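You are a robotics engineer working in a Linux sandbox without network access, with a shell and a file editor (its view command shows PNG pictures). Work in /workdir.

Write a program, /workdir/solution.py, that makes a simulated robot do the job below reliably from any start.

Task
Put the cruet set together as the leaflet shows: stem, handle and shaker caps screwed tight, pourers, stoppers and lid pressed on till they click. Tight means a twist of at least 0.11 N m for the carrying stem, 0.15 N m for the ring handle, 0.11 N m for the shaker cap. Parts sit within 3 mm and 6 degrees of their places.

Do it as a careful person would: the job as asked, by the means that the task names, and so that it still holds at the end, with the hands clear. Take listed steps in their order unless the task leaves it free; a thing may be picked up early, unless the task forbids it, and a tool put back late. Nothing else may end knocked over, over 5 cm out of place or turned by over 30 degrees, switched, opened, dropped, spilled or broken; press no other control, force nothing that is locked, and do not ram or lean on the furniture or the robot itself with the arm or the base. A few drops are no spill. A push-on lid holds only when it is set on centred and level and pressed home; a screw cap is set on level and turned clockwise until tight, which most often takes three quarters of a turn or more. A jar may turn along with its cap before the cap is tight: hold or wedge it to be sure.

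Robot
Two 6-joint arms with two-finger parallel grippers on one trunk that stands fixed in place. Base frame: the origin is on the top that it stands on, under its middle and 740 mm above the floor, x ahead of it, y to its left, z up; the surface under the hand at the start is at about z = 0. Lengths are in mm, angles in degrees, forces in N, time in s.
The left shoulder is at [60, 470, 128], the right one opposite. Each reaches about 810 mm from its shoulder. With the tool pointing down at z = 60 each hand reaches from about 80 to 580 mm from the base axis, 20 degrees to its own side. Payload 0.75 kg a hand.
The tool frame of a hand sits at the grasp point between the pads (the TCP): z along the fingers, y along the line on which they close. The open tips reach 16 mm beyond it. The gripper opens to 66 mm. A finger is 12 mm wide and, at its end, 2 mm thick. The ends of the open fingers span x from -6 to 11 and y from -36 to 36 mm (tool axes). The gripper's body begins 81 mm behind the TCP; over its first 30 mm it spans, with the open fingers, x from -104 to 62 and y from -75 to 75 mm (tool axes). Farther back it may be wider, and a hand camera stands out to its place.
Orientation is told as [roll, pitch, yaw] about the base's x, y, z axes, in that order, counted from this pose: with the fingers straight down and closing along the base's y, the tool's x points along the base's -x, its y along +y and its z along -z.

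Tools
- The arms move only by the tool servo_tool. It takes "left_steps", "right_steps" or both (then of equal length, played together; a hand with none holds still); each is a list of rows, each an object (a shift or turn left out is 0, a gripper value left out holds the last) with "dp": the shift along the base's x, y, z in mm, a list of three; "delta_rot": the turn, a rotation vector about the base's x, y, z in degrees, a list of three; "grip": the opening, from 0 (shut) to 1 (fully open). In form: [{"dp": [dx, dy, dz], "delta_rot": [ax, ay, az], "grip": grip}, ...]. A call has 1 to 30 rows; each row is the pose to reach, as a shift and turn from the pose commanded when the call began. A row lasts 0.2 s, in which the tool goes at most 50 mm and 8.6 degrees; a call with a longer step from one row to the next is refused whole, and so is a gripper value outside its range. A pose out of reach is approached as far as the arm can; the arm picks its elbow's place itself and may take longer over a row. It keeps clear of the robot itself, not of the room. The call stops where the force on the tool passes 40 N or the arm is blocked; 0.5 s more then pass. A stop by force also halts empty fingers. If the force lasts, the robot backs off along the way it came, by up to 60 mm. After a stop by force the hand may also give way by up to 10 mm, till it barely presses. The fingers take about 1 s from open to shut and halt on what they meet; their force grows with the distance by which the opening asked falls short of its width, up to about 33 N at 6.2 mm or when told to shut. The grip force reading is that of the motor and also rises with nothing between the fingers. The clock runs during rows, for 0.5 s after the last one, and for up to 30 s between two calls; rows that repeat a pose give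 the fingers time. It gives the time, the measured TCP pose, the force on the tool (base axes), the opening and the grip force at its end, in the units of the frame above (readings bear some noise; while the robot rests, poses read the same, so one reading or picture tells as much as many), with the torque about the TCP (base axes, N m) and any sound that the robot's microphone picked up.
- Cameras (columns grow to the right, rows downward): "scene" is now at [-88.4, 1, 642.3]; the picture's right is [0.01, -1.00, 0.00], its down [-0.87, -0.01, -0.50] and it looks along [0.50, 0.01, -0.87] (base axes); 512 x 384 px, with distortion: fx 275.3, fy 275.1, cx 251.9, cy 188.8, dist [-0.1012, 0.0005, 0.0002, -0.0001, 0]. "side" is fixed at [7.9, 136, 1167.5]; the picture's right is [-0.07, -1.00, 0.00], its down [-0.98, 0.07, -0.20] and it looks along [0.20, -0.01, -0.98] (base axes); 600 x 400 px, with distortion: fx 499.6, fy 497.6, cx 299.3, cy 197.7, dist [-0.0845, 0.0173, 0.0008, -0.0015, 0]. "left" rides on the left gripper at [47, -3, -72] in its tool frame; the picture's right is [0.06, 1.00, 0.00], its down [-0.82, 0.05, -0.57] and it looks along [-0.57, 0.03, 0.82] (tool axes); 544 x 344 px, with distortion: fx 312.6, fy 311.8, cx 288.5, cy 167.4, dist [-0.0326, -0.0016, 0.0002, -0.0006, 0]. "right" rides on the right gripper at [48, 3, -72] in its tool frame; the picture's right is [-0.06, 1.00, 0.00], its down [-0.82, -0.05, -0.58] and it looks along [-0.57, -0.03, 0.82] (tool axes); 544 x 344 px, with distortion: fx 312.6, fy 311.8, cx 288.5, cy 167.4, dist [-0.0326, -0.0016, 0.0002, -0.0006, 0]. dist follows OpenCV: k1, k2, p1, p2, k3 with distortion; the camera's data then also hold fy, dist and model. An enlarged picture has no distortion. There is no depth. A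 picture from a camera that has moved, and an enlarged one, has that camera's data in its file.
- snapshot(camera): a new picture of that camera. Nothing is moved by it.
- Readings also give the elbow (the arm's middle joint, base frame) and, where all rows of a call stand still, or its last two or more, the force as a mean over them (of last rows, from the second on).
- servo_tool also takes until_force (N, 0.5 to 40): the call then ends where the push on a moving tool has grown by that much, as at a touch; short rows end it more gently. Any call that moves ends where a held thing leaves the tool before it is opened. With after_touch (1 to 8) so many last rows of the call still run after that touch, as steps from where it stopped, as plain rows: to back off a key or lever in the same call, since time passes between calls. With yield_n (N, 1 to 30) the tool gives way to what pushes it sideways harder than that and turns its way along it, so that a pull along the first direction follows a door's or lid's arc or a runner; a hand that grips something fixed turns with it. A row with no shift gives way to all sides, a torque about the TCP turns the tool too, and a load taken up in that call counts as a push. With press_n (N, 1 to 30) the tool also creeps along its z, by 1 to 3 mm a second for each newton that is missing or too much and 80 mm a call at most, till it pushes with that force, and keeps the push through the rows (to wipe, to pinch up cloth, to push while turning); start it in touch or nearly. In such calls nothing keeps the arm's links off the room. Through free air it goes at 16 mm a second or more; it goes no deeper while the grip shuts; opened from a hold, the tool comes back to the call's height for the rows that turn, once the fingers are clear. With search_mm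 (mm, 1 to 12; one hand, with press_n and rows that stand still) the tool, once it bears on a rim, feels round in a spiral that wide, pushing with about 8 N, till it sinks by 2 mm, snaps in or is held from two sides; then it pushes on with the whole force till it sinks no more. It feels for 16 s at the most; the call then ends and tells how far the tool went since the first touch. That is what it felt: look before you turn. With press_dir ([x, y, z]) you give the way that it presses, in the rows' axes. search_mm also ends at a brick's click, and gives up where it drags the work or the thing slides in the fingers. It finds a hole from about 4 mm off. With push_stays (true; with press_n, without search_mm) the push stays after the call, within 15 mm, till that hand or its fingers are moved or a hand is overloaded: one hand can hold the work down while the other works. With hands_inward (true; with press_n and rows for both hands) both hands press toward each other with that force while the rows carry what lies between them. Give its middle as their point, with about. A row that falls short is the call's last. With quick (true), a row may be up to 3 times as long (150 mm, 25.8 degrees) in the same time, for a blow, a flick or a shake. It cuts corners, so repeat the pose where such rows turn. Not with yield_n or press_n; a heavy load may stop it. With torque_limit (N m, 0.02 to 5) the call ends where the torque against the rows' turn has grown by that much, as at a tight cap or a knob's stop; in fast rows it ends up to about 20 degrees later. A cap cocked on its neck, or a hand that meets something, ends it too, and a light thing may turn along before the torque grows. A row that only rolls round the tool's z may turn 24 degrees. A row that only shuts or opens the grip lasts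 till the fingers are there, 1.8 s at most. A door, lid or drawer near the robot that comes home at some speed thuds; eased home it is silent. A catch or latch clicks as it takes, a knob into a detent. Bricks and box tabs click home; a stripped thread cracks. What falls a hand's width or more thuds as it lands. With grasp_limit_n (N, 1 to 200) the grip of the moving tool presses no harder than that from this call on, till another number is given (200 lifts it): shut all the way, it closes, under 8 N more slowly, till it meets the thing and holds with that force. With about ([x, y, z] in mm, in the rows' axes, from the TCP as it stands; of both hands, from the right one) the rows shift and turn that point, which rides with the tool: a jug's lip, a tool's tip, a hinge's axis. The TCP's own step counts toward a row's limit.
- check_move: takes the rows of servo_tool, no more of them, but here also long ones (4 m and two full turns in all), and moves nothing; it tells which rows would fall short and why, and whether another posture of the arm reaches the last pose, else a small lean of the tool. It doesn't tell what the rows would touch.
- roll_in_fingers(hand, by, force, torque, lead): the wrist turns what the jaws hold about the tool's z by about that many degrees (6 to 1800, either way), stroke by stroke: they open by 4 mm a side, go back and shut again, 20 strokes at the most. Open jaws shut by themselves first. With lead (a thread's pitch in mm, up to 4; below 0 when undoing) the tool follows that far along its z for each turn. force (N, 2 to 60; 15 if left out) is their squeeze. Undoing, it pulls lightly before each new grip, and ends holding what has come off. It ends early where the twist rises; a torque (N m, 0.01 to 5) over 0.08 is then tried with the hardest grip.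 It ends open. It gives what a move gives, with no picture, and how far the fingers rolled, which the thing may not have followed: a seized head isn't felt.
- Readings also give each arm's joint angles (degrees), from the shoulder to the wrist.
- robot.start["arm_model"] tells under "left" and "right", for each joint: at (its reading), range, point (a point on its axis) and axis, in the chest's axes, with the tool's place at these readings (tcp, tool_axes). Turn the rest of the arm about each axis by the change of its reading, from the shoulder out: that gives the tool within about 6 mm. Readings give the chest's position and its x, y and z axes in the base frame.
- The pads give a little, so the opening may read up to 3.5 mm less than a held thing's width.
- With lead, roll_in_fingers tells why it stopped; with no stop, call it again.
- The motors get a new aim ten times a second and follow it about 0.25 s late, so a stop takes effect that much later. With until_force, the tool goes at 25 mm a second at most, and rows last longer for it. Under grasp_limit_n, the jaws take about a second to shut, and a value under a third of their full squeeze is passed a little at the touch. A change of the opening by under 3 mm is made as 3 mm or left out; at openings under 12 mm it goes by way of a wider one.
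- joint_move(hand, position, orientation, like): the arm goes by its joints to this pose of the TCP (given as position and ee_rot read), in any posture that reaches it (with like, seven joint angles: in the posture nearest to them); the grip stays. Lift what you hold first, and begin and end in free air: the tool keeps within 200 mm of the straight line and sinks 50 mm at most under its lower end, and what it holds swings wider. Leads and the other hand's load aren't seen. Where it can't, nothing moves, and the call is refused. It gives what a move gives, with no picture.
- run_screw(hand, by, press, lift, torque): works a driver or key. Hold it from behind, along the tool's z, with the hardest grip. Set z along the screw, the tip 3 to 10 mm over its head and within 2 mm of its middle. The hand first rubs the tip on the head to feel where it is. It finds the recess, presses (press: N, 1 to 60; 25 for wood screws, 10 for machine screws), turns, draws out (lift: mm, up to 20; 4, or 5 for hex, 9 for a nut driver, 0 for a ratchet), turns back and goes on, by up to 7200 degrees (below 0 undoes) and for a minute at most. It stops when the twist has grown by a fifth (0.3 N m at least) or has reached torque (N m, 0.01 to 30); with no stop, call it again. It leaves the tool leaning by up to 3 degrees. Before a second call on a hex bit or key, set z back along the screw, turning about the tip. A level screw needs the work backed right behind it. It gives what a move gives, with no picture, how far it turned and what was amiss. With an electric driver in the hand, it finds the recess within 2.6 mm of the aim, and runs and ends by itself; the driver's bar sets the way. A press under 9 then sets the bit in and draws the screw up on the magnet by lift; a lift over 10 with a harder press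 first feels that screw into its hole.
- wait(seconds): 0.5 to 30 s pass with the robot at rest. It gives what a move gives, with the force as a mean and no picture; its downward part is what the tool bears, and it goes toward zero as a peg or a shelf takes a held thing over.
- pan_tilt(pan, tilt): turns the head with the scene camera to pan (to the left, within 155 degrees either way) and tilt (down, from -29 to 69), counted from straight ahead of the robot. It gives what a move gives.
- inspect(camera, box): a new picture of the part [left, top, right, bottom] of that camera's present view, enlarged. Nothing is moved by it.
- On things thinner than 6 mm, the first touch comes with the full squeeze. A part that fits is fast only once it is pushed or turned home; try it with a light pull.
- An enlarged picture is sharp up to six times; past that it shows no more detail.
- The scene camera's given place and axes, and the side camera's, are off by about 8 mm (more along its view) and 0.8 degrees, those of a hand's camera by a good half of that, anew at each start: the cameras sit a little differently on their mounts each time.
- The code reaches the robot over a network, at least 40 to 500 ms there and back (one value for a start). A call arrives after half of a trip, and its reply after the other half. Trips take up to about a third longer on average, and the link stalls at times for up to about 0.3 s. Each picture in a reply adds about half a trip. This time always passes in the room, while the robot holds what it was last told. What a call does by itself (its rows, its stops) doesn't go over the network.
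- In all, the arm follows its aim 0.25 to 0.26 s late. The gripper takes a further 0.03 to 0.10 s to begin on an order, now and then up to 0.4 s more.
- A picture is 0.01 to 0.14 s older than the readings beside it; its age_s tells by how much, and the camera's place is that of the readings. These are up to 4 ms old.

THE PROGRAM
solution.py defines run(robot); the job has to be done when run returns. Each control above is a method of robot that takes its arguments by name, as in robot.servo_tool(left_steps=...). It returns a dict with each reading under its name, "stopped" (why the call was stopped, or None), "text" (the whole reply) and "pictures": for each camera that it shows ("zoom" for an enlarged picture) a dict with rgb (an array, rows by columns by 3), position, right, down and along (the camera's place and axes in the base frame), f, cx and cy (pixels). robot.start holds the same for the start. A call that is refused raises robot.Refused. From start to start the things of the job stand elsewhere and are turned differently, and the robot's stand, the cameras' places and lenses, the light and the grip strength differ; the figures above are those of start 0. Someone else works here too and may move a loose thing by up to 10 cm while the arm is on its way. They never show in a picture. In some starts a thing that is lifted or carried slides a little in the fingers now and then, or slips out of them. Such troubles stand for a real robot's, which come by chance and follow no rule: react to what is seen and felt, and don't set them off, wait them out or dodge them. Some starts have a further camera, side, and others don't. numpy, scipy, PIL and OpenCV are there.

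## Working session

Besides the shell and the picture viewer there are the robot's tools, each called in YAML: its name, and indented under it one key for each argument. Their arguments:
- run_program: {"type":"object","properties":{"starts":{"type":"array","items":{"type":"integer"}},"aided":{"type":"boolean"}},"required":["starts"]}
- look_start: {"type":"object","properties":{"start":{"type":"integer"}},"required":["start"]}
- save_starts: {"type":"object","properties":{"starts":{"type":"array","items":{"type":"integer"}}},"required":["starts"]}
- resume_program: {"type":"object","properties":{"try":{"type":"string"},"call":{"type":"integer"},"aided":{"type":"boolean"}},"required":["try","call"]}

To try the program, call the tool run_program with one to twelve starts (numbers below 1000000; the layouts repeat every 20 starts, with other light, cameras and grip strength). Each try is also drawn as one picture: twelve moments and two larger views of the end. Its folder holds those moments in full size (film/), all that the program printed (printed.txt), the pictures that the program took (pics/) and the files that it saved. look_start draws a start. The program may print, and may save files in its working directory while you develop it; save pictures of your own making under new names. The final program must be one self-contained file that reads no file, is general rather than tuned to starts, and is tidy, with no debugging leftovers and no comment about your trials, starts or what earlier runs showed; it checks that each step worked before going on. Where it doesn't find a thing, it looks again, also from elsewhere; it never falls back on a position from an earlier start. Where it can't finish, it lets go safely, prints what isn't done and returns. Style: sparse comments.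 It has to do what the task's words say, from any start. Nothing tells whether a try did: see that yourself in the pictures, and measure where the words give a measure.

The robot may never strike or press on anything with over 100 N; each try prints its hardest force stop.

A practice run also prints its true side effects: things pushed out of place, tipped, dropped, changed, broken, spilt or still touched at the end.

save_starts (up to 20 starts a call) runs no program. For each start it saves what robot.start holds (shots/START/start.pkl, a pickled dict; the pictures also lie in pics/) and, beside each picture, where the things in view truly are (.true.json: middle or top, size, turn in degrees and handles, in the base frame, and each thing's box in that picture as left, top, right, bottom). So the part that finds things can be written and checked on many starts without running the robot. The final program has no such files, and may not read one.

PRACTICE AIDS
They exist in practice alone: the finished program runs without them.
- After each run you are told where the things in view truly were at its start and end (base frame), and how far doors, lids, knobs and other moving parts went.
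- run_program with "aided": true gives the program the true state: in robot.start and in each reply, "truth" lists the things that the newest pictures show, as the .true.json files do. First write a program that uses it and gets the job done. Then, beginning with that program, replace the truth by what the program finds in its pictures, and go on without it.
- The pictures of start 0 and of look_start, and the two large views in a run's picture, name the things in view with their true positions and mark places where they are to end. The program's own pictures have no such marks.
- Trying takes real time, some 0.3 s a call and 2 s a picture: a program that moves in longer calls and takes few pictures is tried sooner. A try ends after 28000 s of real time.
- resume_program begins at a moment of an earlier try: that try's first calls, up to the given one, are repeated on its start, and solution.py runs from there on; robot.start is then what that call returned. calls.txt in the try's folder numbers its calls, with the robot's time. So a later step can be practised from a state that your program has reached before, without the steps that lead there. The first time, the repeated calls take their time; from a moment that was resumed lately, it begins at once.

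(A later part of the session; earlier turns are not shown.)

```bash
cd /workdir; cat src/plan.py src/devhook.py build.py exp/e15.py
```

```text
# ---------------------------------------------------------------- planning

class Room:
    """What stands in the way, as upright prisms."""

    def __init__(self, prisms):
        self.prisms = np.array(prisms, float)

    def clearance(self, points):
        low, high = points.min(0), points.max(0)
        p = self.prisms
        reach = np.hypot(p[:, 3], p[:, 4]) + p[:, 5] + 30
        p = p[(p[:, 6] > low[2] - 30) & np.all(np.abs(p[:, :2] - np.clip(p[:, :2], low[:2], high[:2])) < reach[:, None], 1)]
        if not len(p):
            return 30.0
        c, s = np.cos(np.radians(p[:, 2])), np.sin(np.radians(p[:, 2]))
        dx, dy = points[:, :1] - p[:, 0], points[:, 1:2] - p[:, 1]
        u, v = np.abs(dx * c + dy * s) - p[:, 3], np.abs(dy * c - dx * s) - p[:, 4]
        flat = np.sqrt(np.maximum(u, 0) ** 2 + np.maximum(v, 0) ** 2) + np.minimum(np.maximum(u, v), 0) - p[:, 5]
        up = points[:, 2:] - p[:, 6]
        apart = np.sqrt(np.maximum(flat, 0) ** 2 + np.maximum(up, 0) ** 2) + np.minimum(np.maximum(flat, up), 0)
        return min(float(apart.min()), 30.0)


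def body_clearance(room, hand, T):
    """Clearance of the gripper's body, the wrist and the forearm."""
    elbow, wrist, _ = links(hand, ik(hand, T))
    forearm = wrist + np.outer(np.linspace(0, 0.7, 6), elbow - wrist)
    return min(room.clearance(apply(T, HOUSING)), room.clearance(padded(forearm - 25 * Z, 30)))


def route(room, arm, goal):
    """A free path of tool states from where the arm stands to a tool frame."""
    parts = finger_points(arm.width)
    if arm.load:
        parts = np.r_[parts, apply(arm.in_hand, arm.load.kind.points)]

    def clearance(state):
        T = frame_of(state)
        return min(room.clearance(apply(T, parts)), body_clearance(room, arm.hand, T))

    start, end = state_of(arm.pose), state_of(goal)
    ends = [(s[:3], clearance(s) - 2) for s in (start, end)]
    stuck = strain(arm.hand, arm.pose) == np.inf

    def free(a, b, margin):
        steps = between(a, b, 15.0, 7.0)
        q = np.array([ik(arm.hand, frame_of(s)) for s in [a, *steps]])
        if np.abs(np.diff(q, axis=0)).max() > 25:
            return False
        for s in steps[len(steps) // 2::-1] + steps[len(steps) // 2 + 1:]:
            need = min(margin, *(c + 0.2 * np.linalg.norm(s[:3] - p) for p, c in ends))
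            leaving = stuck and np.linalg.norm((s - start) * [1, 1, 1, 3, 3, 3]) < 40
            if (strain(arm.hand, frame_of(s)) == np.inf and not leaving) or clearance(s) < need:
                return False
        return True

    short = wrap(end[3] - start[3])
    goals = [np.r_[end[:3], start[3] + d, end[4:]] for d in (short, short - 360 * np.sign(short))]
    may_lean = arm.load is None or arm.load.kind not in (OIL, VINEGAR, SHAKER, POT)
    chance = np.random.default_rng(0)

    def detours(b):
        yield []
        for rise in (0, 35, 70, 110, 160):
            z = max(start[2], b[2]) + rise
            yield [np.r_[start[:2], z, start[3:]], np.r_[b[:2], z, b[3:]]]
        for _ in range(150):
            vias = []
            for base in (start, b):
                via = start + (b - start) * np.r_[[0.0 if base is start else 1.0] * 3, [chance.uniform()] * 3]
                via[:2] += unit(shoulder(arm.hand)[:2] - via[:2]) * chance.uniform(-30, 120) + chance.normal(0, 30, 2)
                via[2] = max(start[2], b[2]) + chance.uniform(-20, 140)
                via[5] += chance.normal(0, 20) * may_lean
                vias.append(via)
            yield vias

    for margin in (22.0, 12.0):
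        for both in zip(*map(detours, goals)):
            for vias, b in zip(both, goals):
                states = [start, *vias, b]
                if (all(strain(arm.hand, frame_of(s)) < np.inf for s in vias)
                        and all(free(s, t, margin) for s, t in zip(states, states[1:]))):
                    return states
    raise Setback(f'the {arm.hand} arm finds no free way')


PAD = np.array([1.5, 0.0, TIP - 4])


def grasp(kind, spin, lean):
    """The tool in a thing's own frame, with the pads at its grip."""
    R = turn(spin * Z) @ turn(lean * Y) @ DOWN
    return frame(kind.grip_height * Z - R @ PAD, R)


def grip_spins(kind, pose):
    """The ways round its own axis that a thing can be gripped, with the jaws level."""
    if pose[2, 2] < 0.9:
        level = pose[:3, :3].T @ np.cross(Z, pose[:3, 2])
        return bearing(level) - 90 + np.array([0, 180])
    return np.arange(0, 360, kind.period or 15)


def fits_in_hand(kind, lean):
    """Whether a thing gripped at this lean stays clear of the gripper's body."""
    points = apply(inv(grasp(kind, 0, lean)), kind.points)
    return not any(np.all((points > np.array(low) - 6) & (points < np.array(high) + 6), axis=1).any()
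                   for low, high in HOUSINGS)


# ---------------------------------------------------------------- development only
import pickle, os, time
np.set_printoptions(precision=2, suppress=True, linewidth=200)
_trace = open('trace.txt', 'w')
def log(*a):
    print(*a, file=_trace, flush=True)
class Spy:
    def __init__(s, robot):
        s.r = robot; s.n = 0; s.start = robot.start; s.Refused = robot.Refused; s.truth = robot.start.get('truth')
        if not s.start.get('pictures') or 'scene' not in s.start['pictures']:
            k = int(os.getcwd().split('start')[-1]) % 20
            s.start = dict(s.start, pictures=pickle.load(open(f'/workdir/shots/{k}/start.pkl', 'rb'))['pictures'])
    def __getattr__(s, name):
        f = getattr(s.r, name)
        def call(**kw):
            s.n += 1
            r = f(**kw)
            if r.get('truth'): s.truth = r['truth']
            if name not in ('inspect', 'snapshot'):
                h = kw.get('hand') or ('left' if 'left_steps' in kw else 'right')
                rows = kw.get(h + '_steps', [{}])
                o = {k: v for k, v in kw.items() if 'steps' not in k and k not in ('like', 'position', 'orientation', 'hand', 'grasp_limit_n')}
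                last = {k: np.round(v, 1).tolist() for k, v in rows[-1].items()}
                if h + '_position' in r:
                    log(f"#{s.n} t={r['t']} {name} {h} n={len(rows)} {list(last.values())} {o or ''} -> p={r[h+'_position']} r={r[h+'_ee_rot']} F={r[h+'_contact_force']} M={r[h+'_torque']} w={r[h+'_width']} g={r[h+'_grip_force']}", 'STOP' if r['stopped'] else '')
                extra = [l for l in r['text'].split('\n') if l and not l.startswith(('left_', 'right_', 't:', 'chest', 'head pan', 'truth')) and 'joints allow' not in l]
                if extra: log('     TEXT', ' | '.join(extra)[:600])
            return r
        return call
_refine = refine
_count = [0]
os.makedirs('fits', exist_ok=True)
def refine(views, shapes, guess, prior, others=(), search=0.0, start=None):
    f = _refine(views, shapes, guess, prior, others, search, start)
    if not search and not QUIET[0]:
        _count[0] += 1
        v = views[0]
        im = v.rgb[..., ::-1].copy()
        im[v.covered > 0] = im[v.covered > 0] // 2 + np.array([40, 0, 0], np.uint8)
        for T, col in ((guess, (0, 255, 255)), (f.pose, (255, 0, 255))):
            for u in v.edges(shapes, T, others)[1]:
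                cv2.circle(im, tuple(np.round(u * 16).astype(int)), 13, col, -1, cv2.LINE_AA, 4)
        cv2.putText(im, f'{_count[0]} {f.share:.2f} n{f.count}', (3, 14), 0, 0.5, (0, 0, 255), 1)
        cv2.imwrite(f'fits/{_count[0]:03d}.jpg', im)
        kinds = {k: g for k, g in globals().items() if isinstance(g, Kind) and g.shapes is shapes}
        pickle.dump(dict(jpg=cv2.imencode('.jpg', v.rgb, [cv2.IMWRITE_JPEG_QUALITY, 97, cv2.IMWRITE_JPEG_SAMPLING_FACTOR, cv2.IMWRITE_JPEG_SAMPLING_FACTOR_444])[1], f=v.f, centre=v.centre, camera=v.camera, covered=cv2.imencode('.png', v.covered)[1], kind=list(kinds), guess=guess, prior=prior, pose=f.pose, share=f.share,
                         others=[([k for k, g in globals().items() if isinstance(g, Kind) and g.shapes is o][0], T) for o, T in others]), open(f'fits/{_count[0]:03d}.pkl', 'wb'))
        log(f'   fit {_count[0]} {list(kinds)[0] if kinds else ""} call {SPY[0].n} share {f.share:.2f} n {f.count} moved', pose_gap(f.pose, guess), 'at', f.pose[:3, 3])
    return f
SPY = [None]; QUIET = [False]
def from_truth(job, robot):
    tr = robot.start['truth']
    tr = tr['things'] if isinstance(tr, dict) else tr
    if isinstance(tr[0], list): tr = tr[0]
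    names = {'carrying stem': 'stem', 'toothpick pot': 'pot', 'toothpick lid': 'lid', 'ring handle': 'ring'}
    for t in tr:
        if 'size' not in t: continue
        c = np.array(t['centre'], float); n = names.get(t['name'], t['name'])
        if n == 'cruet block': job.block.pose = standing([*c[:2], 0], t['yaw'])
        if n == 'shaker cap': n = 'salt cap' if c[1] > 0 else 'pepper cap'
        if n in job.parts:
            p = job.parts[n]
            R = turn(t['yaw'] * Z) @ turn(90 * Y * (t['tilt'] > 20))
            p.pose = frame(c - R[:, 2] * p.kind.height / 2, R)
            if t['tilt'] < 20: p.pose[2, 3] = 5 if p.kind is POURER else 4
    for names, d in ((('stem', 'pot', 'salt shaker', 'oil cruet'), (1.5, 4.5)), (('ring', 'lid', 'pepper shaker', 'vinegar cruet'), (2, -3))):
        c = np.mean([job.parts[n].pose[:2, 3] for n in names], axis=0) + d
        job.trays.append(standing([*c, 0], bearing(job.parts[names[2]].pose[:, 0]) + 90))
def true_state(robot, *names):
    r = robot.inspect(camera='scene', box=[130, 110, 400, 260])
    tr = r.get('truth') or []
    if tr and isinstance(tr[0], list): tr = tr[0]
    log('     TRUE', *[(t['name'], *[v for k, v in t.items() if k not in ('name', 'box', 'size')]) for t in tr if any(n in t['name'] for n in names)])

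def checkpoint(job, tag, **more):
    name = lambda t: t and t.name
    S = dict(arms=[(a.offsets, a.mount, a.nominal, a.in_hand, name(a.load), a.aim, a.sag, a.adrift) for a in job.arms], trays=job.trays, cups=[c.pose for c in job.cups], block=job.block.pose,
             parts={n: (p.pose, name(p.base), p.place) for n, p in job.parts.items()}, more=more, n=SPY[0].n)
    pickle.dump(S, open(f'cp_{tag}.pkl', 'wb')); log('CHECKPOINT', tag, 'call', SPY[0].n)
def restore(robot, path):
    job = Job(robot); S = pickle.load(open('/workdir/runs/' + path + '.pkl', 'rb')); get = lambda n: n and job.parts.get(n, job.block)
    job.trays = S['trays']; job.block.pose = S['block']; robot.n = S['n']
    for T in S['cups']: job.cups.append(Thing('cup', CUP)); job.cups[-1].pose = T
    for n, (T, b, pl) in S['parts'].items(): p = job.parts[n]; p.pose, p.base, p.place = T, get(b), pl
    for a, s in zip(job.arms, S['arms']): a.offsets, a.mount, a.nominal, a.in_hand = s[:4]; a.load = get(s[4]); a.aim, a.sag, a.adrift = s[5:]
    return job, S['more']

ALIAS = {'stem': 'carrying stem', 'pot': 'toothpick pot', 'lid': 'toothpick lid', 'ring': 'ring handle', 'block': 'cruet block', 'salt cap': 'shaker cap', 'pepper cap': 'shaker cap'}
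def brief(robot, *names):
    if not robot.start.get('truth'): return ''
    tr = robot.inspect(camera='scene', box=[100, 100, 420, 270]).get('truth') or []
    if tr and isinstance(tr[0], list): tr = tr[0]
    return ' '.join(f"<{n} {t['centre'][0]:.0f},{t['centre'][1]:.0f} z{t['foot_top_z'][0]:.0f}-{t['foot_top_z'][1]:.0f} y{t['yaw']:.0f} t{t['tilt']}>" for n in names for t in tr if t['name'] == ALIAS.get(n, n) and 'size' in t and not (t['name'] == 'shaker cap' and t['centre'][2] < 15))
def true_axis(job, robot):
    """Lying parts: tries all headings against a picture from above."""
    for part in job.parts.values():
        if part.pose is not None and not part.upright and part.name in WANT:
            arm = job.arms[int(part.pose[1, 3] < 0)]; mid = part.middle
            T = frame_of([*mid[:2], 75, bearing(mid - shoulder(arm.hand)), 0, 0]); job.travel(arm, shifted(T, 45 * Z))
            view = arm.view(padded(mid[None], 30)); fits = []; QUIET[0] = True
            for h in range(0, 360, 15):
                R = turn(h * Z) @ turn(90 * Y); G = frame(mid - R[:, 2] * part.kind.height / 2, R)
                f = refine([view], part.kind.shapes, G, belief([6, 6, 1.5], [3, 3, 15], pivot=mid - G[:3, 3]), job.screens(part), 6); fits.append((f.share, h, f.pose))
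            QUIET[0] = False; fits.sort(key=lambda f: -f[0]); log('AXIS', part.name, [(round(a, 2), h) for a, h, _ in fits[:5]])
            R = turn(fits[0][1] * Z) @ turn(90 * Y); part.pose = frame(mid, R); part.pose = rested(fits[0][2], part)
WANT = []
import sys
mods=['kin','fit','model','arm','plan','see','job']
import os
code=''.join(open(f'/workdir/src/{m}.py').read() for m in mods if os.path.exists(f'/workdir/src/{m}.py'))
for extra in sys.argv[1:]: code+=open(extra).read()
compile(code,'solution.py','exec')
open('/workdir/solution.py','w').write(code)
print(len(code.split('\n')),'lines')
def run(robot):
    robot = SPY[0] = Spy(robot)
    n=int(os.getcwd().split('start')[-1])
    job = Job(robot); from_truth(job, robot)
    hands,steps={20:(['left'],['oil cruet','oil pourer','oil stopper']),
      41:(['right'],['vinegar cruet','vinegar pourer','vinegar stopper']),
      63:(['left'],['salt shaker','salt cap']),
      43:(['left','right'],['pot','lid']),
      103:(['left','right'],['stem','ring'])}[n]
    for arm in job.arms[::-1]: job.park(arm)
    job.calibrate(hands); WANT[:]=steps; true_axis(job,robot)
    job.arms=[a for a in job.arms if a.hand in hands]
    for name in steps:
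        part=job.parts[name]
        job.place(part); checkpoint(job,name.replace(' ','_'))
        if part.kind in THREADS: job.screw(part)
        if part.kind in PUSH_FITS: job.press(part)
```

```bash
cd /workdir; cat src/job.py
```

```text
# ---------------------------------------------------------------- the job

class Seat:
    """Where a part belongs on its base, and how deep it goes in or on from the first touch."""

    def __init__(self, base, place, depth):
        self.base, self.place, self.depth = base, place, depth

    @property
    def pose(self):
        return self.base.pose @ self.place


class Bench:
    """The things on the table as last seen, and the two arms that look at them."""

    def __init__(self, robot):
        self.robot = robot
        self.arms = [Arm(robot, hand) for hand in SIDE]
        self.block = Thing('block', BLOCK)
        self.parts, self.cups, self.trays = {}, [], []
        for name, kind, base, height, depth in STEPS:
            part = self.parts[name] = Thing(name, kind)
            part.goal = Seat(self.parts.get(base, self.block), frame([*SEATS.get(name, (0, 0)), height]), depth)

    def things(self):
        return [t for t in (self.block, *self.parts.values(), *self.cups) if t.pose is not None]

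    def update(self):
        for part in self.parts.values():
            if part.base:
                part.pose = part.base.pose @ part.place

    def room(self, *skip):
        held = [arm.load for arm in self.arms]
        prisms = [p for t in self.things() if t not in skip and t not in held for p in t.prisms()]
        prisms += [(0, 0, 0, 2000, 2000, 0, -7), (0, 0, 0, 0, 0, 58, 30), (-20, 0, 0, 20, 0, 32, 700)]
        prisms += [(*shoulder(hand)[:2], 0, 0, 0, r, top) for hand in SIDE for r, top in ((115, 25), (75, 180))]
        far = apply(self.block.pose, BLOCK.points)[:, 0].max()
        for T in self.trays:
            prisms.append((*T[:2, 3], bearing(T[:, 0]), *TRAY_HALF, 0, TRAY_FLOOR - 7))
            for s, axis in itertools.product((-1, 1), (0, 1)):
                half = TRAY_HALF * (np.arange(2) != axis)
                edge = apply(T, np.r_[s * (TRAY_HALF - 2) * (np.arange(2) == axis), 0])
                prisms.append((*edge[:2], bearing(T[:, 0]), *half, 2, TRAY_RIM))
                far = max(far, edge[0])
        prisms += [(far + 540, 0, 0, 500, 2000, 0, 130), (far + 570, 0, 0, 500, 2000, 0, 320)]
        return Room(prisms)

    def travel(self, arm, T):
        arm.anchor()
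        arm.follow(route(self.room(), arm, T), stride=40.0)

    def park(self, arm):
        state = state_of(arm.pose)
        T = frame_of([250, 540 * SIDE[arm.hand], 240, 20 * SIDE[arm.hand], 0, state[5] if arm.load else 0])
        if np.linalg.norm(state[:3] - T[:3, 3]) > 30:
            self.travel(arm, T)

    def make_way(self, arm):
        for other in self.arms:
            if other is not arm:
                self.park(other)

    def screens(self, thing):
        """The shapes that may hide parts of a thing."""
        near = [t for t in self.things() if t is not thing and t.kind is not BLOCK
                and np.linalg.norm(t.middle[:2] - thing.middle[:2]) < 110 + thing.kind.radius]
        return [(t.kind.shapes, t.pose) for t in near + [self.block] * (thing.base is self.block)]

    def block_views(self, arm):
        """Tool frames from which the hand's camera sees the block well, in varied postures."""
        room, target = self.room(), apply(self.block.pose, BLOCK_TOP * Z)
        ahead = bearing(target - shoulder(arm.hand))
        for roll, wanted, distance in ((0, 0, 290), (-70, -20, 260), (-140, 15, 270), (0, -35, 240),
                                       (70, 10, 260), (140, 25, 290)):
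            options = []
            for lean, extra in itertools.product(range(-40, 50, 5), (0, 40, 80)):
                T = frame_of([0, 0, 0, ahead + roll, 0, lean])
                sight = unit([-0.36, 0, 0.93])
                T = shifted(T, target - apply(T, arm.mount[:3, 3] + (distance + extra) * sight))
                cost = strain(arm.hand, T) + ((lean - wanted) / 12) ** 2 + extra / 30
                if cost < 40 and T[2, 3] > 130 and body_clearance(room, arm.hand, T) > 29:
                    if room.clearance(apply(T, finger_points(66)) - 25 * Z) > 29:
                        options.append((cost, T))
            if options:
                yield min(options, key=lambda o: o[0])[1]

    def calibrate(self, hands=SIDE):
        """Finds each arm's joint offsets, and the block's place, from views of the block."""
        seen, guess = [], self.block.pose

        def solve():
            def misfit(x):
                block = step_pose(guess, np.r_[x[12:14], 0, 0, 0, x[14]])
                out = [x[:12] / np.tile([1, 0.7, 0.7, 2.5, 2, 3], 2), x[12:] / [8, 8, 1.5]]
                for k, q, camera, fit, weight in seen:
                    arm = self.arms[k]
                    truly = fk(arm.hand, q + x[6 * k:6 * k + 6]) @ arm.mount
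                    out.append(weight @ pose_gap(camera @ inv(truly) @ block, fit))
                return np.concatenate(out)

            x = np.r_[self.arms[0].offsets, self.arms[1].offsets, pose_gap(self.block.pose, guess)[[0, 1, 5]]]
            x = optimize.least_squares(misfit, x, loss='soft_l1', f_scale=1.5).x
            self.arms[0].offsets, self.arms[1].offsets = x[:6], x[6:12]
            self.block.pose = step_pose(guess, np.r_[x[12:14], 0, 0, 0, x[14]])

        for k, arm in enumerate(self.arms):
            if arm.hand not in hands: continue
            self.park(arm)
            arm.find_mount()
            arm.open_to(66)
            for T in self.block_views(arm):
                self.travel(arm, T)
                view = arm.view(padded(apply(self.block.pose, BLOCK.points), 25))
                prior = belief(20, 3)
                fit = refine([view], BLOCK.shapes, self.block.pose, prior, search=35)
                fit = refine([view], BLOCK.shapes, self.block.pose, prior, start=fit.pose)
                if fit.share > 0.62 and fit.count > 80:
                    spread = np.linalg.inv(fit.information + 1e-6 * np.eye(6)) + np.diag([0.25] * 3 + [0.02] * 3)
                    weight = np.linalg.inv(np.linalg.cholesky(spread))
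                    seen.append((k, ik(arm.hand, arm.read), view.camera, fit.pose, weight))
                    solve()
            self.park(arm)

    def examine(self, arm, thing, search=10.0, about=None):
        """Fits a thing that is not in the hand to a new picture from the hand's camera."""
        T, kind = thing.pose, thing.kind
        points = apply(T, kind.points)
        view = arm.view(padded(points, search + 3))
        pivot = (thing.middle if about is None else about) - T[:3, 3]
        if thing.upright:
            prior = belief([6, 6, 1.5], [0.5, 0.5, 8], pivot=pivot)
        else:
            prior = belief([6, 6, 1.5], [3, 3, 15], pivot=pivot)
        others = self.screens(thing)
        fit = refine([view], kind.shapes, T, prior, others, search)
        return refine([view], kind.shapes, T, prior, others, start=fit.pose)

    def examine_load(self, arm):
        """Fits the held thing to a new picture; it may have slid or swung between the pads."""
        part, tool = arm.load, arm.pose
        view = arm.view(padded(apply(part.pose, part.kind.points), 6))
        tool = arm.pose
        T = tool @ arm.in_hand
        prior = belief([3, 0.4, 3], [0.8, 4, 1.5], tool[:3, :3], apply(tool, PAD) - T[:3, 3])
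        fit = refine([view], part.kind.shapes, T, prior, search=5)
        fit = refine([view], part.kind.shapes, T, prior, start=fit.pose)
        if fit.share > 0.4:
            arm.in_hand = inv(tool) @ fit.pose
            part.pose = fit.pose
        return fit


STEPS = [('stem', STEM, 'block', BLOCK_TOP, 46 - BLOCK_TOP),
         ('oil cruet', OIL, 'block', POCKET_FLOOR, BLOCK_TOP - POCKET_FLOOR),
         ('vinegar cruet', VINEGAR, 'block', POCKET_FLOOR, BLOCK_TOP - POCKET_FLOOR),
         ('oil pourer', POURER, 'oil cruet', 93.3, 11.7),
         ('vinegar pourer', POURER, 'vinegar cruet', 80.3, 11.7),
         ('oil stopper', STOPPER, 'oil pourer', 23.3, 13.7),
         ('vinegar stopper', STOPPER, 'vinegar pourer', 23.3, 13.7),
         ('salt shaker', SHAKER, 'block', POCKET_FLOOR, BLOCK_TOP - POCKET_FLOOR),
         ('pepper shaker', SHAKER, 'block', POCKET_FLOOR, BLOCK_TOP - POCKET_FLOOR),
         ('salt cap', CAP, 'salt shaker', 50.0, 12.0),
         ('pepper cap', CAP, 'pepper shaker', 50.0, 12.0),
         ('pot', POT, 'block', POCKET_FLOOR, BLOCK_TOP - POCKET_FLOOR),
         ('lid', LID, 'pot', 61.5, 8.5),
         ('ring', RING, 'stem', 120.0, 10.0)]
THREADS = {STEM: (1440, 0.11), CAP: (240, 0.11), RING: (500, 0.15)}
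STEP = [12]
NAIL = np.array([3.5, 0, TIP])
PUSH_FITS = (POURER, STOPPER, LID)
PLAY = 5.5


def rested(T, part):
    """A fitted pose without the tilt and spin that only stand for its errors."""
    if T[2, 2] > 0.9:
        middle = apply(T, part.kind.grip_height * Z)
        return standing(middle - part.kind.grip_height * Z, bearing(T[:, 0]))
    axis = T[:3, 2]
    level = unit(np.cross(Z, axis))
    level *= np.sign(level @ part.pose[:3, 1]) or 1
    return frame(T[:3, 3], np.column_stack([np.cross(level, axis), level, axis]))


def headroom(kind, pose):
    """How far the pads must rise from their grip for the fingertips to clear the thing."""
    return apply(pose, kind.points)[:, 2].max() - apply(pose, kind.grip_height * Z)[2] + 20


class Job(Bench):

    def awkwardness(self, room, arm, T, opening, rise):
        cost = 0.7 * strain(arm.hand, T) + 0.5 * strain(arm.hand, shifted(T, rise * Z))
        if cost > 60:
            return np.inf
        body = body_clearance(room, arm.hand, T)
        if body < 5:
            return np.inf
        fingers = room.clearance(apply(T, finger_points(opening)))
        return cost + (max(0, 7 - fingers) / 2) ** 2 + (max(0, 22 - body) / 5) ** 2

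    def best_grip(self, arm, part, pose, lean, room, rise=0.0):
        """The least awkward tool frame, with its cost, for holding a part that lies at a pose."""
        kind = part.kind
        tools = [pose @ grasp(kind, spin, lean) for spin in grip_spins(kind, pose)]
        rise = max(rise, headroom(kind, pose))
        costs = [self.awkwardness(room, arm, T, kind.width + 2 * PLAY, rise) for T in tools]
        return min(costs), tools[int(np.argmin(costs))]

    def choose(self, part, goal, rise):
        """The cost, the arm and the tool frames with which a part is best taken and set down."""
        if part.upright:
            leans = [(lean, (lean / 15) ** 2) for lean in range(-50, 55, 5)]
        else:
            leans = [(s * lean, ((lean - 65) / 15) ** 2) for lean in range(50, 105, 5) for s in (-1, 1)]
        room, best = self.room(part), (np.inf, None, None, None)
        for lean, cost in sorted(leans, key=lambda option: option[1]):
            for arm in self.arms:
                if cost < best[0] and fits_in_hand(part.kind, lean):
                    first, take = self.best_grip(arm, part, part.pose, lean, room)
                    if cost + first < best[0]:
                        second, put = self.best_grip(arm, part, goal, lean, room, rise)
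                        if cost + first + second < best[0]:
                            best = (cost + first + second, arm, take, put)
        return best

    def straddle(self, arm, part, take):
        """Brings the open fingers round a part; returns the tool frame where they are."""
        kind, grip = part.kind, inv(part.pose) @ take
        rise = headroom(kind, part.pose)
        self.make_way(arm)
        self.travel(arm, shifted(take, rise * Z))
        arm.open_to(kind.width + 2 * PLAY + 10)
        fit = self.examine(arm, part)
        if fit.share < 0.4:
            raise Setback(f'the {part.name} is not where it was seen')
        part.pose = rested(fit.pose, part)
        take = part.pose @ grip
        arm.open_to(kind.width + 2 * PLAY)
        above = shifted(take, (rise - 8) * Z)
        arm.settle(above, PAD, within=1.2)
        if rise > 45:
            arm.glide(above, shifted(take, 8 * Z), stride=12)
            above = shifted(take, 6 * Z)
            arm.settle(above, PAD, within=0.8)
        arm.glide(above, take, stride=7)
        return take

    def grip(self, arm, part):
        arm.shut()
        if abs(arm.width - part.kind.width + 1.5) > 3.5:
            raise Setback(f'the {part.name} is not between the fingers')

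    def let_go(self, arm, part):
        """Opens the fingers and lifts them clear."""
        here, arm.load = arm.pose, None
        arm.open_to(part.kind.width + 2 * PLAY)
        arm.glide(here, shifted(here, headroom(part.kind, part.pose) * Z), stride=10)

    def pick(self, arm, part, take):
        take = self.straddle(arm, part, take)
        self.grip(arm, part)
        in_hand = inv(arm.pose) @ part.pose
        in_hand[1, 3] -= apply(in_hand, part.kind.grip_height * Z)[1]
        arm.load, arm.in_hand, part.base = part, in_hand, None
        self.examine_load(arm)
        arm.glide(take, shifted(take, 45 * Z), stride=8)

    def seating(self, arm, goal, like):
        """The tool frame near the given one that brings the held part to a goal."""
        spin = bearing((inv(goal) @ like @ arm.in_hand)[:, 0])
        if arm.load.kind.period == 90:
            spin = 90 * round(spin / 90)
        return goal @ standing([0, 0, 0], spin) @ inv(arm.in_hand)

    def insert(self, arm, put):
        """Carries the held part over its seat and feels it into the mouth."""
        part, seat = arm.load, arm.load.goal
        self.examine_load(arm)
        put = self.seating(arm, seat.pose, put)
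        self.travel(arm, shifted(put, (seat.depth + 24) * Z))
        fit = self.examine(arm, seat.base, search=6, about=seat.pose[:3, 3])
        if fit.share < 0.4:
            raise Setback(f'the {seat.base.name} is not where it was seen')
        goal = standing(apply(fit.pose, seat.place[:3, 3]), bearing(fit.pose[:, 0]))
        seat.base.pose = goal @ inv(seat.place)
        if seat.base.base:
            seat.base.place = inv(seat.base.base.pose) @ seat.base.pose
        self.update()
        for k in range(8):
            self.examine_load(arm)
            put, foot = self.seating(arm, goal, put), arm.in_hand[:3, 3]
            nudge = 0.9 * np.sqrt(max(k - 1, 0) / 2) * turn(137.5 * k * Z) @ X
            above, below = (shifted(put, nudge + (seat.depth + dz) * Z) for dz in (4, -7))
            arm.settle(above, foot)
            arm.glide(above, below, stride=3)
            log('   peck', k, nudge[:2], part.pose[:3, 3] - goal[:3, 3], 'mouth', seat.depth, brief(self.robot, part.name))
            if part.pose[2, 3] < goal[2, 3] + seat.depth - 3:
                break
            arm.glide(below, shifted(above, 8 * Z))
        else:
            raise Setback(f'the {part.name} does not go into its place')
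        arm.glide(below, shifted(put, nudge - 2 * Z), stride=3)
        log('   seated', part.pose[:3, 3] - goal[:3, 3], part.pose[:3, 2], brief(self.robot, part.name))
        self.let_go(arm, part)

    def place(self, part):
        seat = part.goal
        cost, arm, take, put = self.choose(part, seat.pose, seat.depth + 24)
        log('PLACE', part.name, cost, arm and (arm.hand, state_of(take), state_of(put)))
        if arm is None:
            raise Setback(f'neither arm can bring the {part.name} to its place')
        self.pick(arm, part, take)
        self.insert(arm, put)
        fit = self.examine(arm, part, search=5)
        part.pose = rested(fit.pose, part)
        part.base, part.place = seat.base, inv(seat.base.pose) @ part.pose
        log('   placed', part.pose[:3, 3], 'off seat', part.pose[:3, 3] - seat.pose[:3, 3], brief(self.robot, part.name, seat.base.name))

    def swing(self, arm, part):
        """The widest range of headings, from high to low, through which the hand can turn on a part."""
        room, kind = self.room(part), part.kind
        upright = standing(part.pose[:3, 3])
        ahead = bearing(upright[:3, 3] - shoulder(arm.hand))
        best, run = [], []
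        for heading in ahead + np.arange(150, -151, -10):
            T = upright @ grasp(kind, heading, 0)
            free = (strain(arm.hand, shifted(T, headroom(kind, upright) * Z)) < np.inf
                    and body_clearance(room, arm.hand, T) > 9
                    and room.clearance(apply(T, finger_points(kind.width + 2 * PLAY))) > 2.5)
            run = run + [heading] if free else []
            best = max(best, run, key=len)
        return (best[0], best[-1]) if best else (0, 0)

    def screw(self, part):
        kind, (thread, twist) = part.kind, THREADS[part.kind]
        swings = {arm: self.swing(arm, part) for arm in self.arms}
        arm = max(swings, key=lambda a: min(swings[a][0] - swings[a][1], 200) - np.linalg.norm(part.middle - shoulder(a.hand)) / 3)
        high, low = swings[arm]
        log('SCREW', part.name, arm.hand, [np.round(v) for v in swings.values()])
        if high - low < 40:
            raise Setback(f'neither hand has room to turn the {part.name}')

        def first_heading():
            return high - ((high - bearing(part.pose[:, 0])) % 180 if kind is RING else 0)

        def tool(h):
            return standing(part.pose[:3, 3]) @ grasp(kind, h, 0)

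        heading = first_heading()
        heading += wrap(state_of(self.straddle(arm, part, tool(heading)))[3] - heading)
        self.grip(arm, part)
        felt = []
        while part.turned < thread + 700:
            if heading < low + 6:
                arm.open_to(66 if kind is RING else kind.width + 2 * PLAY)
                arm.play([tool(h) for h in np.linspace(heading, first_heading(), 2 + int((first_heading() - heading) / 8))])
                heading = first_heading()
                if np.linalg.norm(apply(arm.pose, PAD) - apply(tool(heading), PAD)) > 2:
                    arm.settle(tool(heading), PAD, within=1.2)
                self.grip(arm, part)
            ahead = thread - 50 - part.turned
            step = min(heading - low, max(ahead, STEP[0]))
            headings = np.linspace(heading, heading - step, 2 + int(step / (7.5 if ahead > 12 else 4)))[1:]
            stop = arm.command([arm.aim_for(tool(h), force=2 if ahead > 12 else 6) for h in headings])
            done = step - wrap(state_of(arm.pose)[3] - heading + step)
            heading, part.turned = heading - done, part.turned + done
            miss = apply(arm.pose, PAD) - apply(part.pose, kind.grip_height * Z)
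            across = arm.pose[:3, 1]
            part.pose = standing(part.pose[:3, 3] + across * (miss @ across), bearing(part.pose[:, 0]) - done)
            felt.append(arm.twist)
            log('   stroke', round(done), round(part.turned), 'twist', round(arm.twist, 2), miss, stop or '', brief(self.robot, part.name, 'block'))
            if stop or (len(felt) > 4 and sum(f > 0.22 for f in felt[-4:]) >= 3):
                break
        checkpoint(self, 'tight_' + part.name.split()[0])
        self.let_go(arm, part)
        self.find_block(arm)

    def find_block(self, arm):
        fit = self.examine(arm, self.block, search=12)
        if fit.share > 0.5:
            self.block.pose = standing([*fit.pose[:2, 3], 0], bearing(fit.pose[:, 0]))
            self.update()

    def press(self, part):
        kind = part.kind
        top, opening = (23.3, 13) if kind is POURER else (kind.height, 0)
        room, best = self.room(part), (np.inf, None, None)
        for lean, arm in itertools.product((0, -5, 5, -10, 10, -15, 15, -20, 20, -25, 25), self.arms):
            for spin in range(0, 360, 15) if (lean / 5) ** 2 < best[0] else ():
                R = turn(spin * Z) @ turn(lean * Y) @ DOWN
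                T = standing(part.pose[:3, 3]) @ frame(top * Z - R @ NAIL, R)
                best = min(best, (self.awkwardness(room, arm, T, opening, 30) + (lean / 5) ** 2, arm, T), key=lambda b: b[0])
        cost, arm, T = best
        log('PRESS', part.name, cost, arm and (arm.hand, state_of(T)))
        if arm is None:
            raise Setback(f'neither hand can press on the {part.name}')
        self.make_way(arm)
        self.travel(arm, shifted(T, (kind.height - top + 22) * Z))
        arm.open_to(kind.width + 20)
        fit = self.examine(arm, part, search=6)
        if fit.share < 0.4:
            raise Setback(f'the {part.name} is not where it was put')
        T = shifted(T, apply(fit.pose, top * Z) - apply(part.pose, top * Z))
        part.pose = rested(fit.pose, part)
        arm.open_to(opening)
        above = shifted(T, (kind.height - top + 5) * Z)
        arm.settle(above, NAIL)
        arm.glide(above, T)
        for force in (5, 10, 15, 20, 25, 30, 35, 40, 45):
            stop = arm.command([arm.aim_for(T, force - d) for d in (3, 1.5, 0)])
            log('   press', force, pose_gap(arm.pose, T), arm.reply[arm.hand + '_contact_force'], stop or '', brief(self.robot, part.name))
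            if stop or 'click' in arm.reply['text']:
                break
        arm.command([arm.aim_for(T, force * k) for k in (0.6, 0.3, 0)])
        arm.glide(T, shifted(T, (kind.height - top + 25) * Z), stride=8)
        arm.open_to(kind.width + 20)
        fit = self.examine(arm, part, search=6)
        part.pose = rested(fit.pose, part)
        part.place = inv(part.base.pose) @ part.pose
        log('   pressed', 'off seat', part.pose[:3, 3] - part.goal.pose[:3, 3], brief(self.robot, part.name))
```

```bash
cd /workdir; ls runs/018_start63; grep -v "^#" runs/018_start63/trace.txt | cut -c1-220 | tail -90
```

```text
calls.txt
cp_salt_cap.pkl
cp_salt_shaker.pkl
cp_tight_salt.pkl
film
film.png
fits
pics
printed.txt
solution.py
trace.txt
   fit 1 BLOCK call 9 share 0.92 n 354 moved [-6.08  5.58 -0.17  0.12  2.41  2.4 ] at [162.92  20.58  -0.17]
   fit 2 BLOCK call 11 share 0.87 n 443 moved [-2.24 -3.23  0.86 -0.27  0.39 -0.  ] at [170.85  14.52   0.86]
   fit 3 BLOCK call 13 share 0.90 n 358 moved [-2.57 -1.53  0.12 -0.56  0.23 -0.  ] at [173.02  12.15   0.12]
   fit 4 BLOCK call 16 share 0.94 n 401 moved [ 1.41 -0.44 -0.34  0.23 -0.55  0.38] at [177.46  15.88  -0.34]
   fit 5 BLOCK call 18 share 0.94 n 351 moved [-0.81  1.94 -0.39  0.06  0.13 -0.09] at [174.99  17.64  -0.39]
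   fit 6 BLOCK call 20 share 0.93 n 348 moved [-1.02 -0.12 -0.36 -0.23 -0.22 -0.06] at [175.13  16.78  -0.36]
PLACE salt shaker 0.3377685449955298 ('left', array([ 95.  , 307.42,  55.22, -90.  ,   0.  ,   5.  ]), array([143.59,  80.25,  64.22, -90.29,   0.  ,   5.  ]))
   fit 7 SHAKER call 24 share 0.66 n 329 moved [ 6.34  0.76 -0.73 -0.15  0.03 -1.28] at [101.34 310.76   3.27]
   fit 8 SHAKER call 30 share 0.70 n 276 moved [ 0.03  0.88  0.39 -0.25  0.02 -0.12] at [101.64 310.55   3.51]
   fit 9 SHAKER call 32 share 0.50 n 275 moved [ 0.21 -0.09  0.04 -0.13 -0.19 -0.25] at [101.51 315.35  43.81]
   fit 10 BLOCK call 34 share 0.93 n 192 moved [-0.8  -0.64  0.12 -0.17  0.11 -0.06] at [175.48  16.03   0.12]
   fit 11 SHAKER call 35 share 0.69 n 275 moved [-0.24  0.11  0.02  0.11  0.23  0.18] at [145.17  80.74  60.78]
   peck 0 [0. 0.] [-0.43 -0.32 14.6 ] mouth 22.0 <salt shaker 136,80 z27-89 y-89 t0>
   seated [-0.78 -0.15  0.69] [ 0. -0.  1.] <salt shaker 136,80 z13-75 y-89 t0>
   fit 12 SHAKER call 44 share 0.65 n 355 moved [ 0.86 -0.99 -0.74 -0.39 -0.07 -0.03] at [142.98  81.13  12.94]
   placed [143.07  81.28  12.94] off seat [ 0.17 -0.98 -0.05] <salt shaker 136,80 z13-75 y-89 t0> <block 169,15 z0-46 y-89 t0>
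CHECKPOINT salt_shaker call 45
PLACE salt cap 0.3574195476759299 ('left', array([ 95.39, 248.55,  24.9 , -75.  ,   0.  ,   0.  ]), array([144.57,  81.27,  83.84,  -0.4 ,   0.  ,   0.  ]))
   fit 13 CAP call 48 share 0.74 n 224 moved [ 6.69  0.67 -0.63 -0.55 -0.24  2.99] at [101.69 250.67   3.37]
   fit 14 CAP call 54 share 0.84 n 210 moved [-0.13  0.63 -0.21 -0.76 -0.43  0.  ] at [102.4  251.13   3.09]
   fit 15 CAP call 56 share 0.77 n 208 moved [-0.1  -0.01  0.02 -0.11  0.25  0.01] at [100.8  256.9   42.77]
   fit 16 SHAKER call 58 share 0.71 n 122 moved [-0.    1.48 -0.11 -0.   -0.45 -0.06] at [143.06  82.76  12.83]
   fit 17 CAP call 59 share 0.87 n 202 moved [ 0.01  0.11  0.22  0.23 -0.29 -0.01] at [140.76  83.44 100.21]
   peck 0 [0. 0.] [-0.19 -0.25  6.77] mouth 12.0 <salt cap 135,80 z70-84 y-17 t0>
   seated [-0.64 -0.42  6.47] [0.   0.01 1.  ] <salt cap 135,80 z70-84 y-17 t0>
   fit 18 CAP call 68 share 0.75 n 265 moved [ 0.09  0.18 -0.18  0.23 -0.5   0.66] at [142.13  82.53  69.11]
   placed [142.07  82.55  69.11] off seat [-0.6  -0.21  6.29] <salt cap 135,80 z70-84 y-17 t0> <salt shaker 135,80 z13-75 y-89 t0>
CHECKPOINT salt_cap call 69
SCREW salt cap left [array([  72., -228.])]
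   fit 19 CAP call 72 share 0.81 n 220 moved [-1.54  0.06  0.43  0.55  0.02  0.01] at [140.53  82.62  69.54]
   stroke 189 189 twist 0.14 [1.48 1.42 1.62]  <salt cap 135,81 z68-83 y154 t1> <block 169,15 z0-46 y-89 t0>
   stroke 11 201 twist 0.16 [0.82 1.26 1.41]  <salt cap 135,81 z68-83 y143 t0> <block 169,15 z0-46 y-89 t0>
   stroke 11 212 twist 0.13 [0.95 0.97 1.32]  <salt cap 135,80 z68-82 y131 t0> <block 169,15 z0-46 y-89 t0>
   stroke 11 223 twist 0.14 [1.21 0.44 1.43]  <salt cap 135,80 z68-82 y120 t0> <block 169,15 z0-46 y-89 t0>
   stroke 11 235 twist 0.19 [1.13 0.54 1.34]  <salt cap 135,80 z68-82 y109 t0> <block 169,15 z0-46 y-89 t0>
   stroke 11 246 twist 0.16 [1.12 0.2  1.23]  <salt cap 135,80 z68-82 y98 t0> <block 169,15 z0-46 y-89 t0>
   stroke 11 257 twist 0.16 [ 1.05 -0.07  1.14]  <salt cap 135,80 z68-82 y86 t0> <block 169,15 z0-46 y-89 t0>
   stroke 11 268 twist 0.14 [1.08 0.02 0.74]  <salt cap 135,80 z67-82 y75 t0> <block 169,15 z0-46 y-89 t0>
   stroke 12 280 twist 0.16 [ 0.89 -0.38  0.65]  <salt cap 135,80 z67-82 y63 t0> <block 169,15 z0-46 y-89 t0>
   stroke 12 292 twist 0.06 [ 0.39 -0.13  0.77]  <salt cap 134,81 z67-82 y52 t0> <block 169,15 z0-46 y-89 t0>
   stroke 8 299 twist 0.15 [ 0.24 -0.3   0.67]  <salt cap 134,80 z67-82 y44 t0> <block 169,15 z0-46 y-89 t0>
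   stroke 12 311 twist 0.14 [-0.06  0.85  0.14]  <salt cap 134,81 z67-82 y33 t1> <block 169,15 z0-46 y-89 t0>
   stroke 11 323 twist 0.18 [0.43 0.69 0.15]  <salt cap 134,81 z67-82 y21 t1> <block 169,15 z0-46 y-89 t0>
   stroke 11 334 twist 0.13 [ 0.9   0.63 -0.16]  <salt cap 134,81 z67-82 y10 t1> <block 169,15 z0-46 y-89 t0>
   stroke 12 345 twist 0.12 [ 1.1   0.7  -0.26]  <salt cap 134,81 z67-82 y-2 t1> <block 169,15 z0-46 y-89 t0>
   stroke 12 357 twist 0.15 [ 1.47  0.65 -0.26]  <salt cap 134,81 z67-82 y-13 t1> <block 169,15 z0-46 y-89 t0>
   stroke 11 368 twist 0.13 [ 1.5   0.68 -0.35]  <salt cap 134,82 z67-82 y-25 t1> <block 169,15 z0-46 y-89 t0>
   stroke 11 380 twist 0.19 [ 1.73  0.16 -0.45]  <salt cap 134,82 z67-82 y-36 t1> <block 169,15 z0-46 y-89 t0>
   stroke 11 391 twist 0.17 [ 1.64 -0.38 -0.45]  <salt cap 134,82 z67-82 y-47 t1> <block 169,15 z0-46 y-89 t0>
   stroke 11 402 twist 0.12 [ 1.31 -0.58 -0.45]  <salt cap 134,82 z67-82 y-59 t1> <block 169,15 z0-46 y-89 t0>
   stroke 11 414 twist 0.15 [ 0.78 -0.81 -0.35]  <salt cap 134,82 z66-82 y-70 t2> <block 169,15 z0-46 y-89 t0>
   stroke 11 425 twist 0.12 [ 0.65 -0.67 -0.35]  <salt cap 134,83 z66-82 y-81 t2> <block 169,15 z0-46 y-89 t0>
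   stroke 12 437 twist 0.1 [ 0.7  -0.59 -0.46]  <salt cap 134,83 z66-82 y-93 t2> <block 169,15 z0-46 y-89 t0>
   stroke 11 448 twist 0.13 [ 0.34 -0.55 -0.55]  <salt cap 134,83 z66-82 y-104 t3> <block 169,15 z0-46 y-89 t0>
   stroke 12 460 twist 0.14 [ 0.22 -0.45 -0.66]  <salt cap 135,83 z66-82 y-116 t3> <block 169,15 z0-46 y-89 t0>
   stroke 11 471 twist 0.17 [ 0.32 -0.48 -0.65]  <salt cap 135,83 z66-82 y-127 t3> <block 169,15 z0-46 y-89 t0>
   stroke 12 483 twist 0.19 [ 0.23 -0.5  -0.64]  <salt cap 136,83 z66-82 y-139 t3> <block 169,15 z0-46 y-89 t0>
   stroke 11 494 twist 0.14 [ 0.23 -0.49 -0.65]  <salt cap 136,83 z66-82 y-150 t3> <block 169,15 z0-46 y-89 t0>
   stroke 12 506 twist 0.11 [ 0.17 -0.41 -0.77]  <salt cap 137,83 z66-82 y-162 t3> <block 169,15 z0-46 y-89 t0>
   stroke 12 517 twist 0.19 [-0.02 -0.37 -0.96]  <salt cap 137,82 z65-82 y-173 t3> <block 169,15 z0-46 y-89 t0>
   stroke 12 529 twist 0.22 [ 0.16 -0.51 -1.06]  <salt cap 137,82 z65-82 y175 t3> <block 169,15 z0-46 y-89 t0>
   stroke 11 540 twist 0.26 [-0.05  0.1  -1.25]  <salt cap 137,82 z65-81 y165 t2> <block 169,15 z0-46 y-89 t0>
   stroke 12 552 twist 0.17 [-0.2  -0.09 -1.57]  <salt cap 136,81 z65-81 y161 t1> <block 169,15 z0-46 y-89 t0>
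   stroke 11 562 twist 0.57 [ 0.05 -0.39 -1.97]  <salt cap 135,81 z66-80 y160 t0> <block 169,15 z0-46 y-90 t0>
CHECKPOINT tight_salt call 152
   fit 20 BLOCK call 155 share 0.80 n 155 moved [-1.9  -1.56  0.74 -0.29  0.07 -0.43] at [173.6   14.51   0.73]
```

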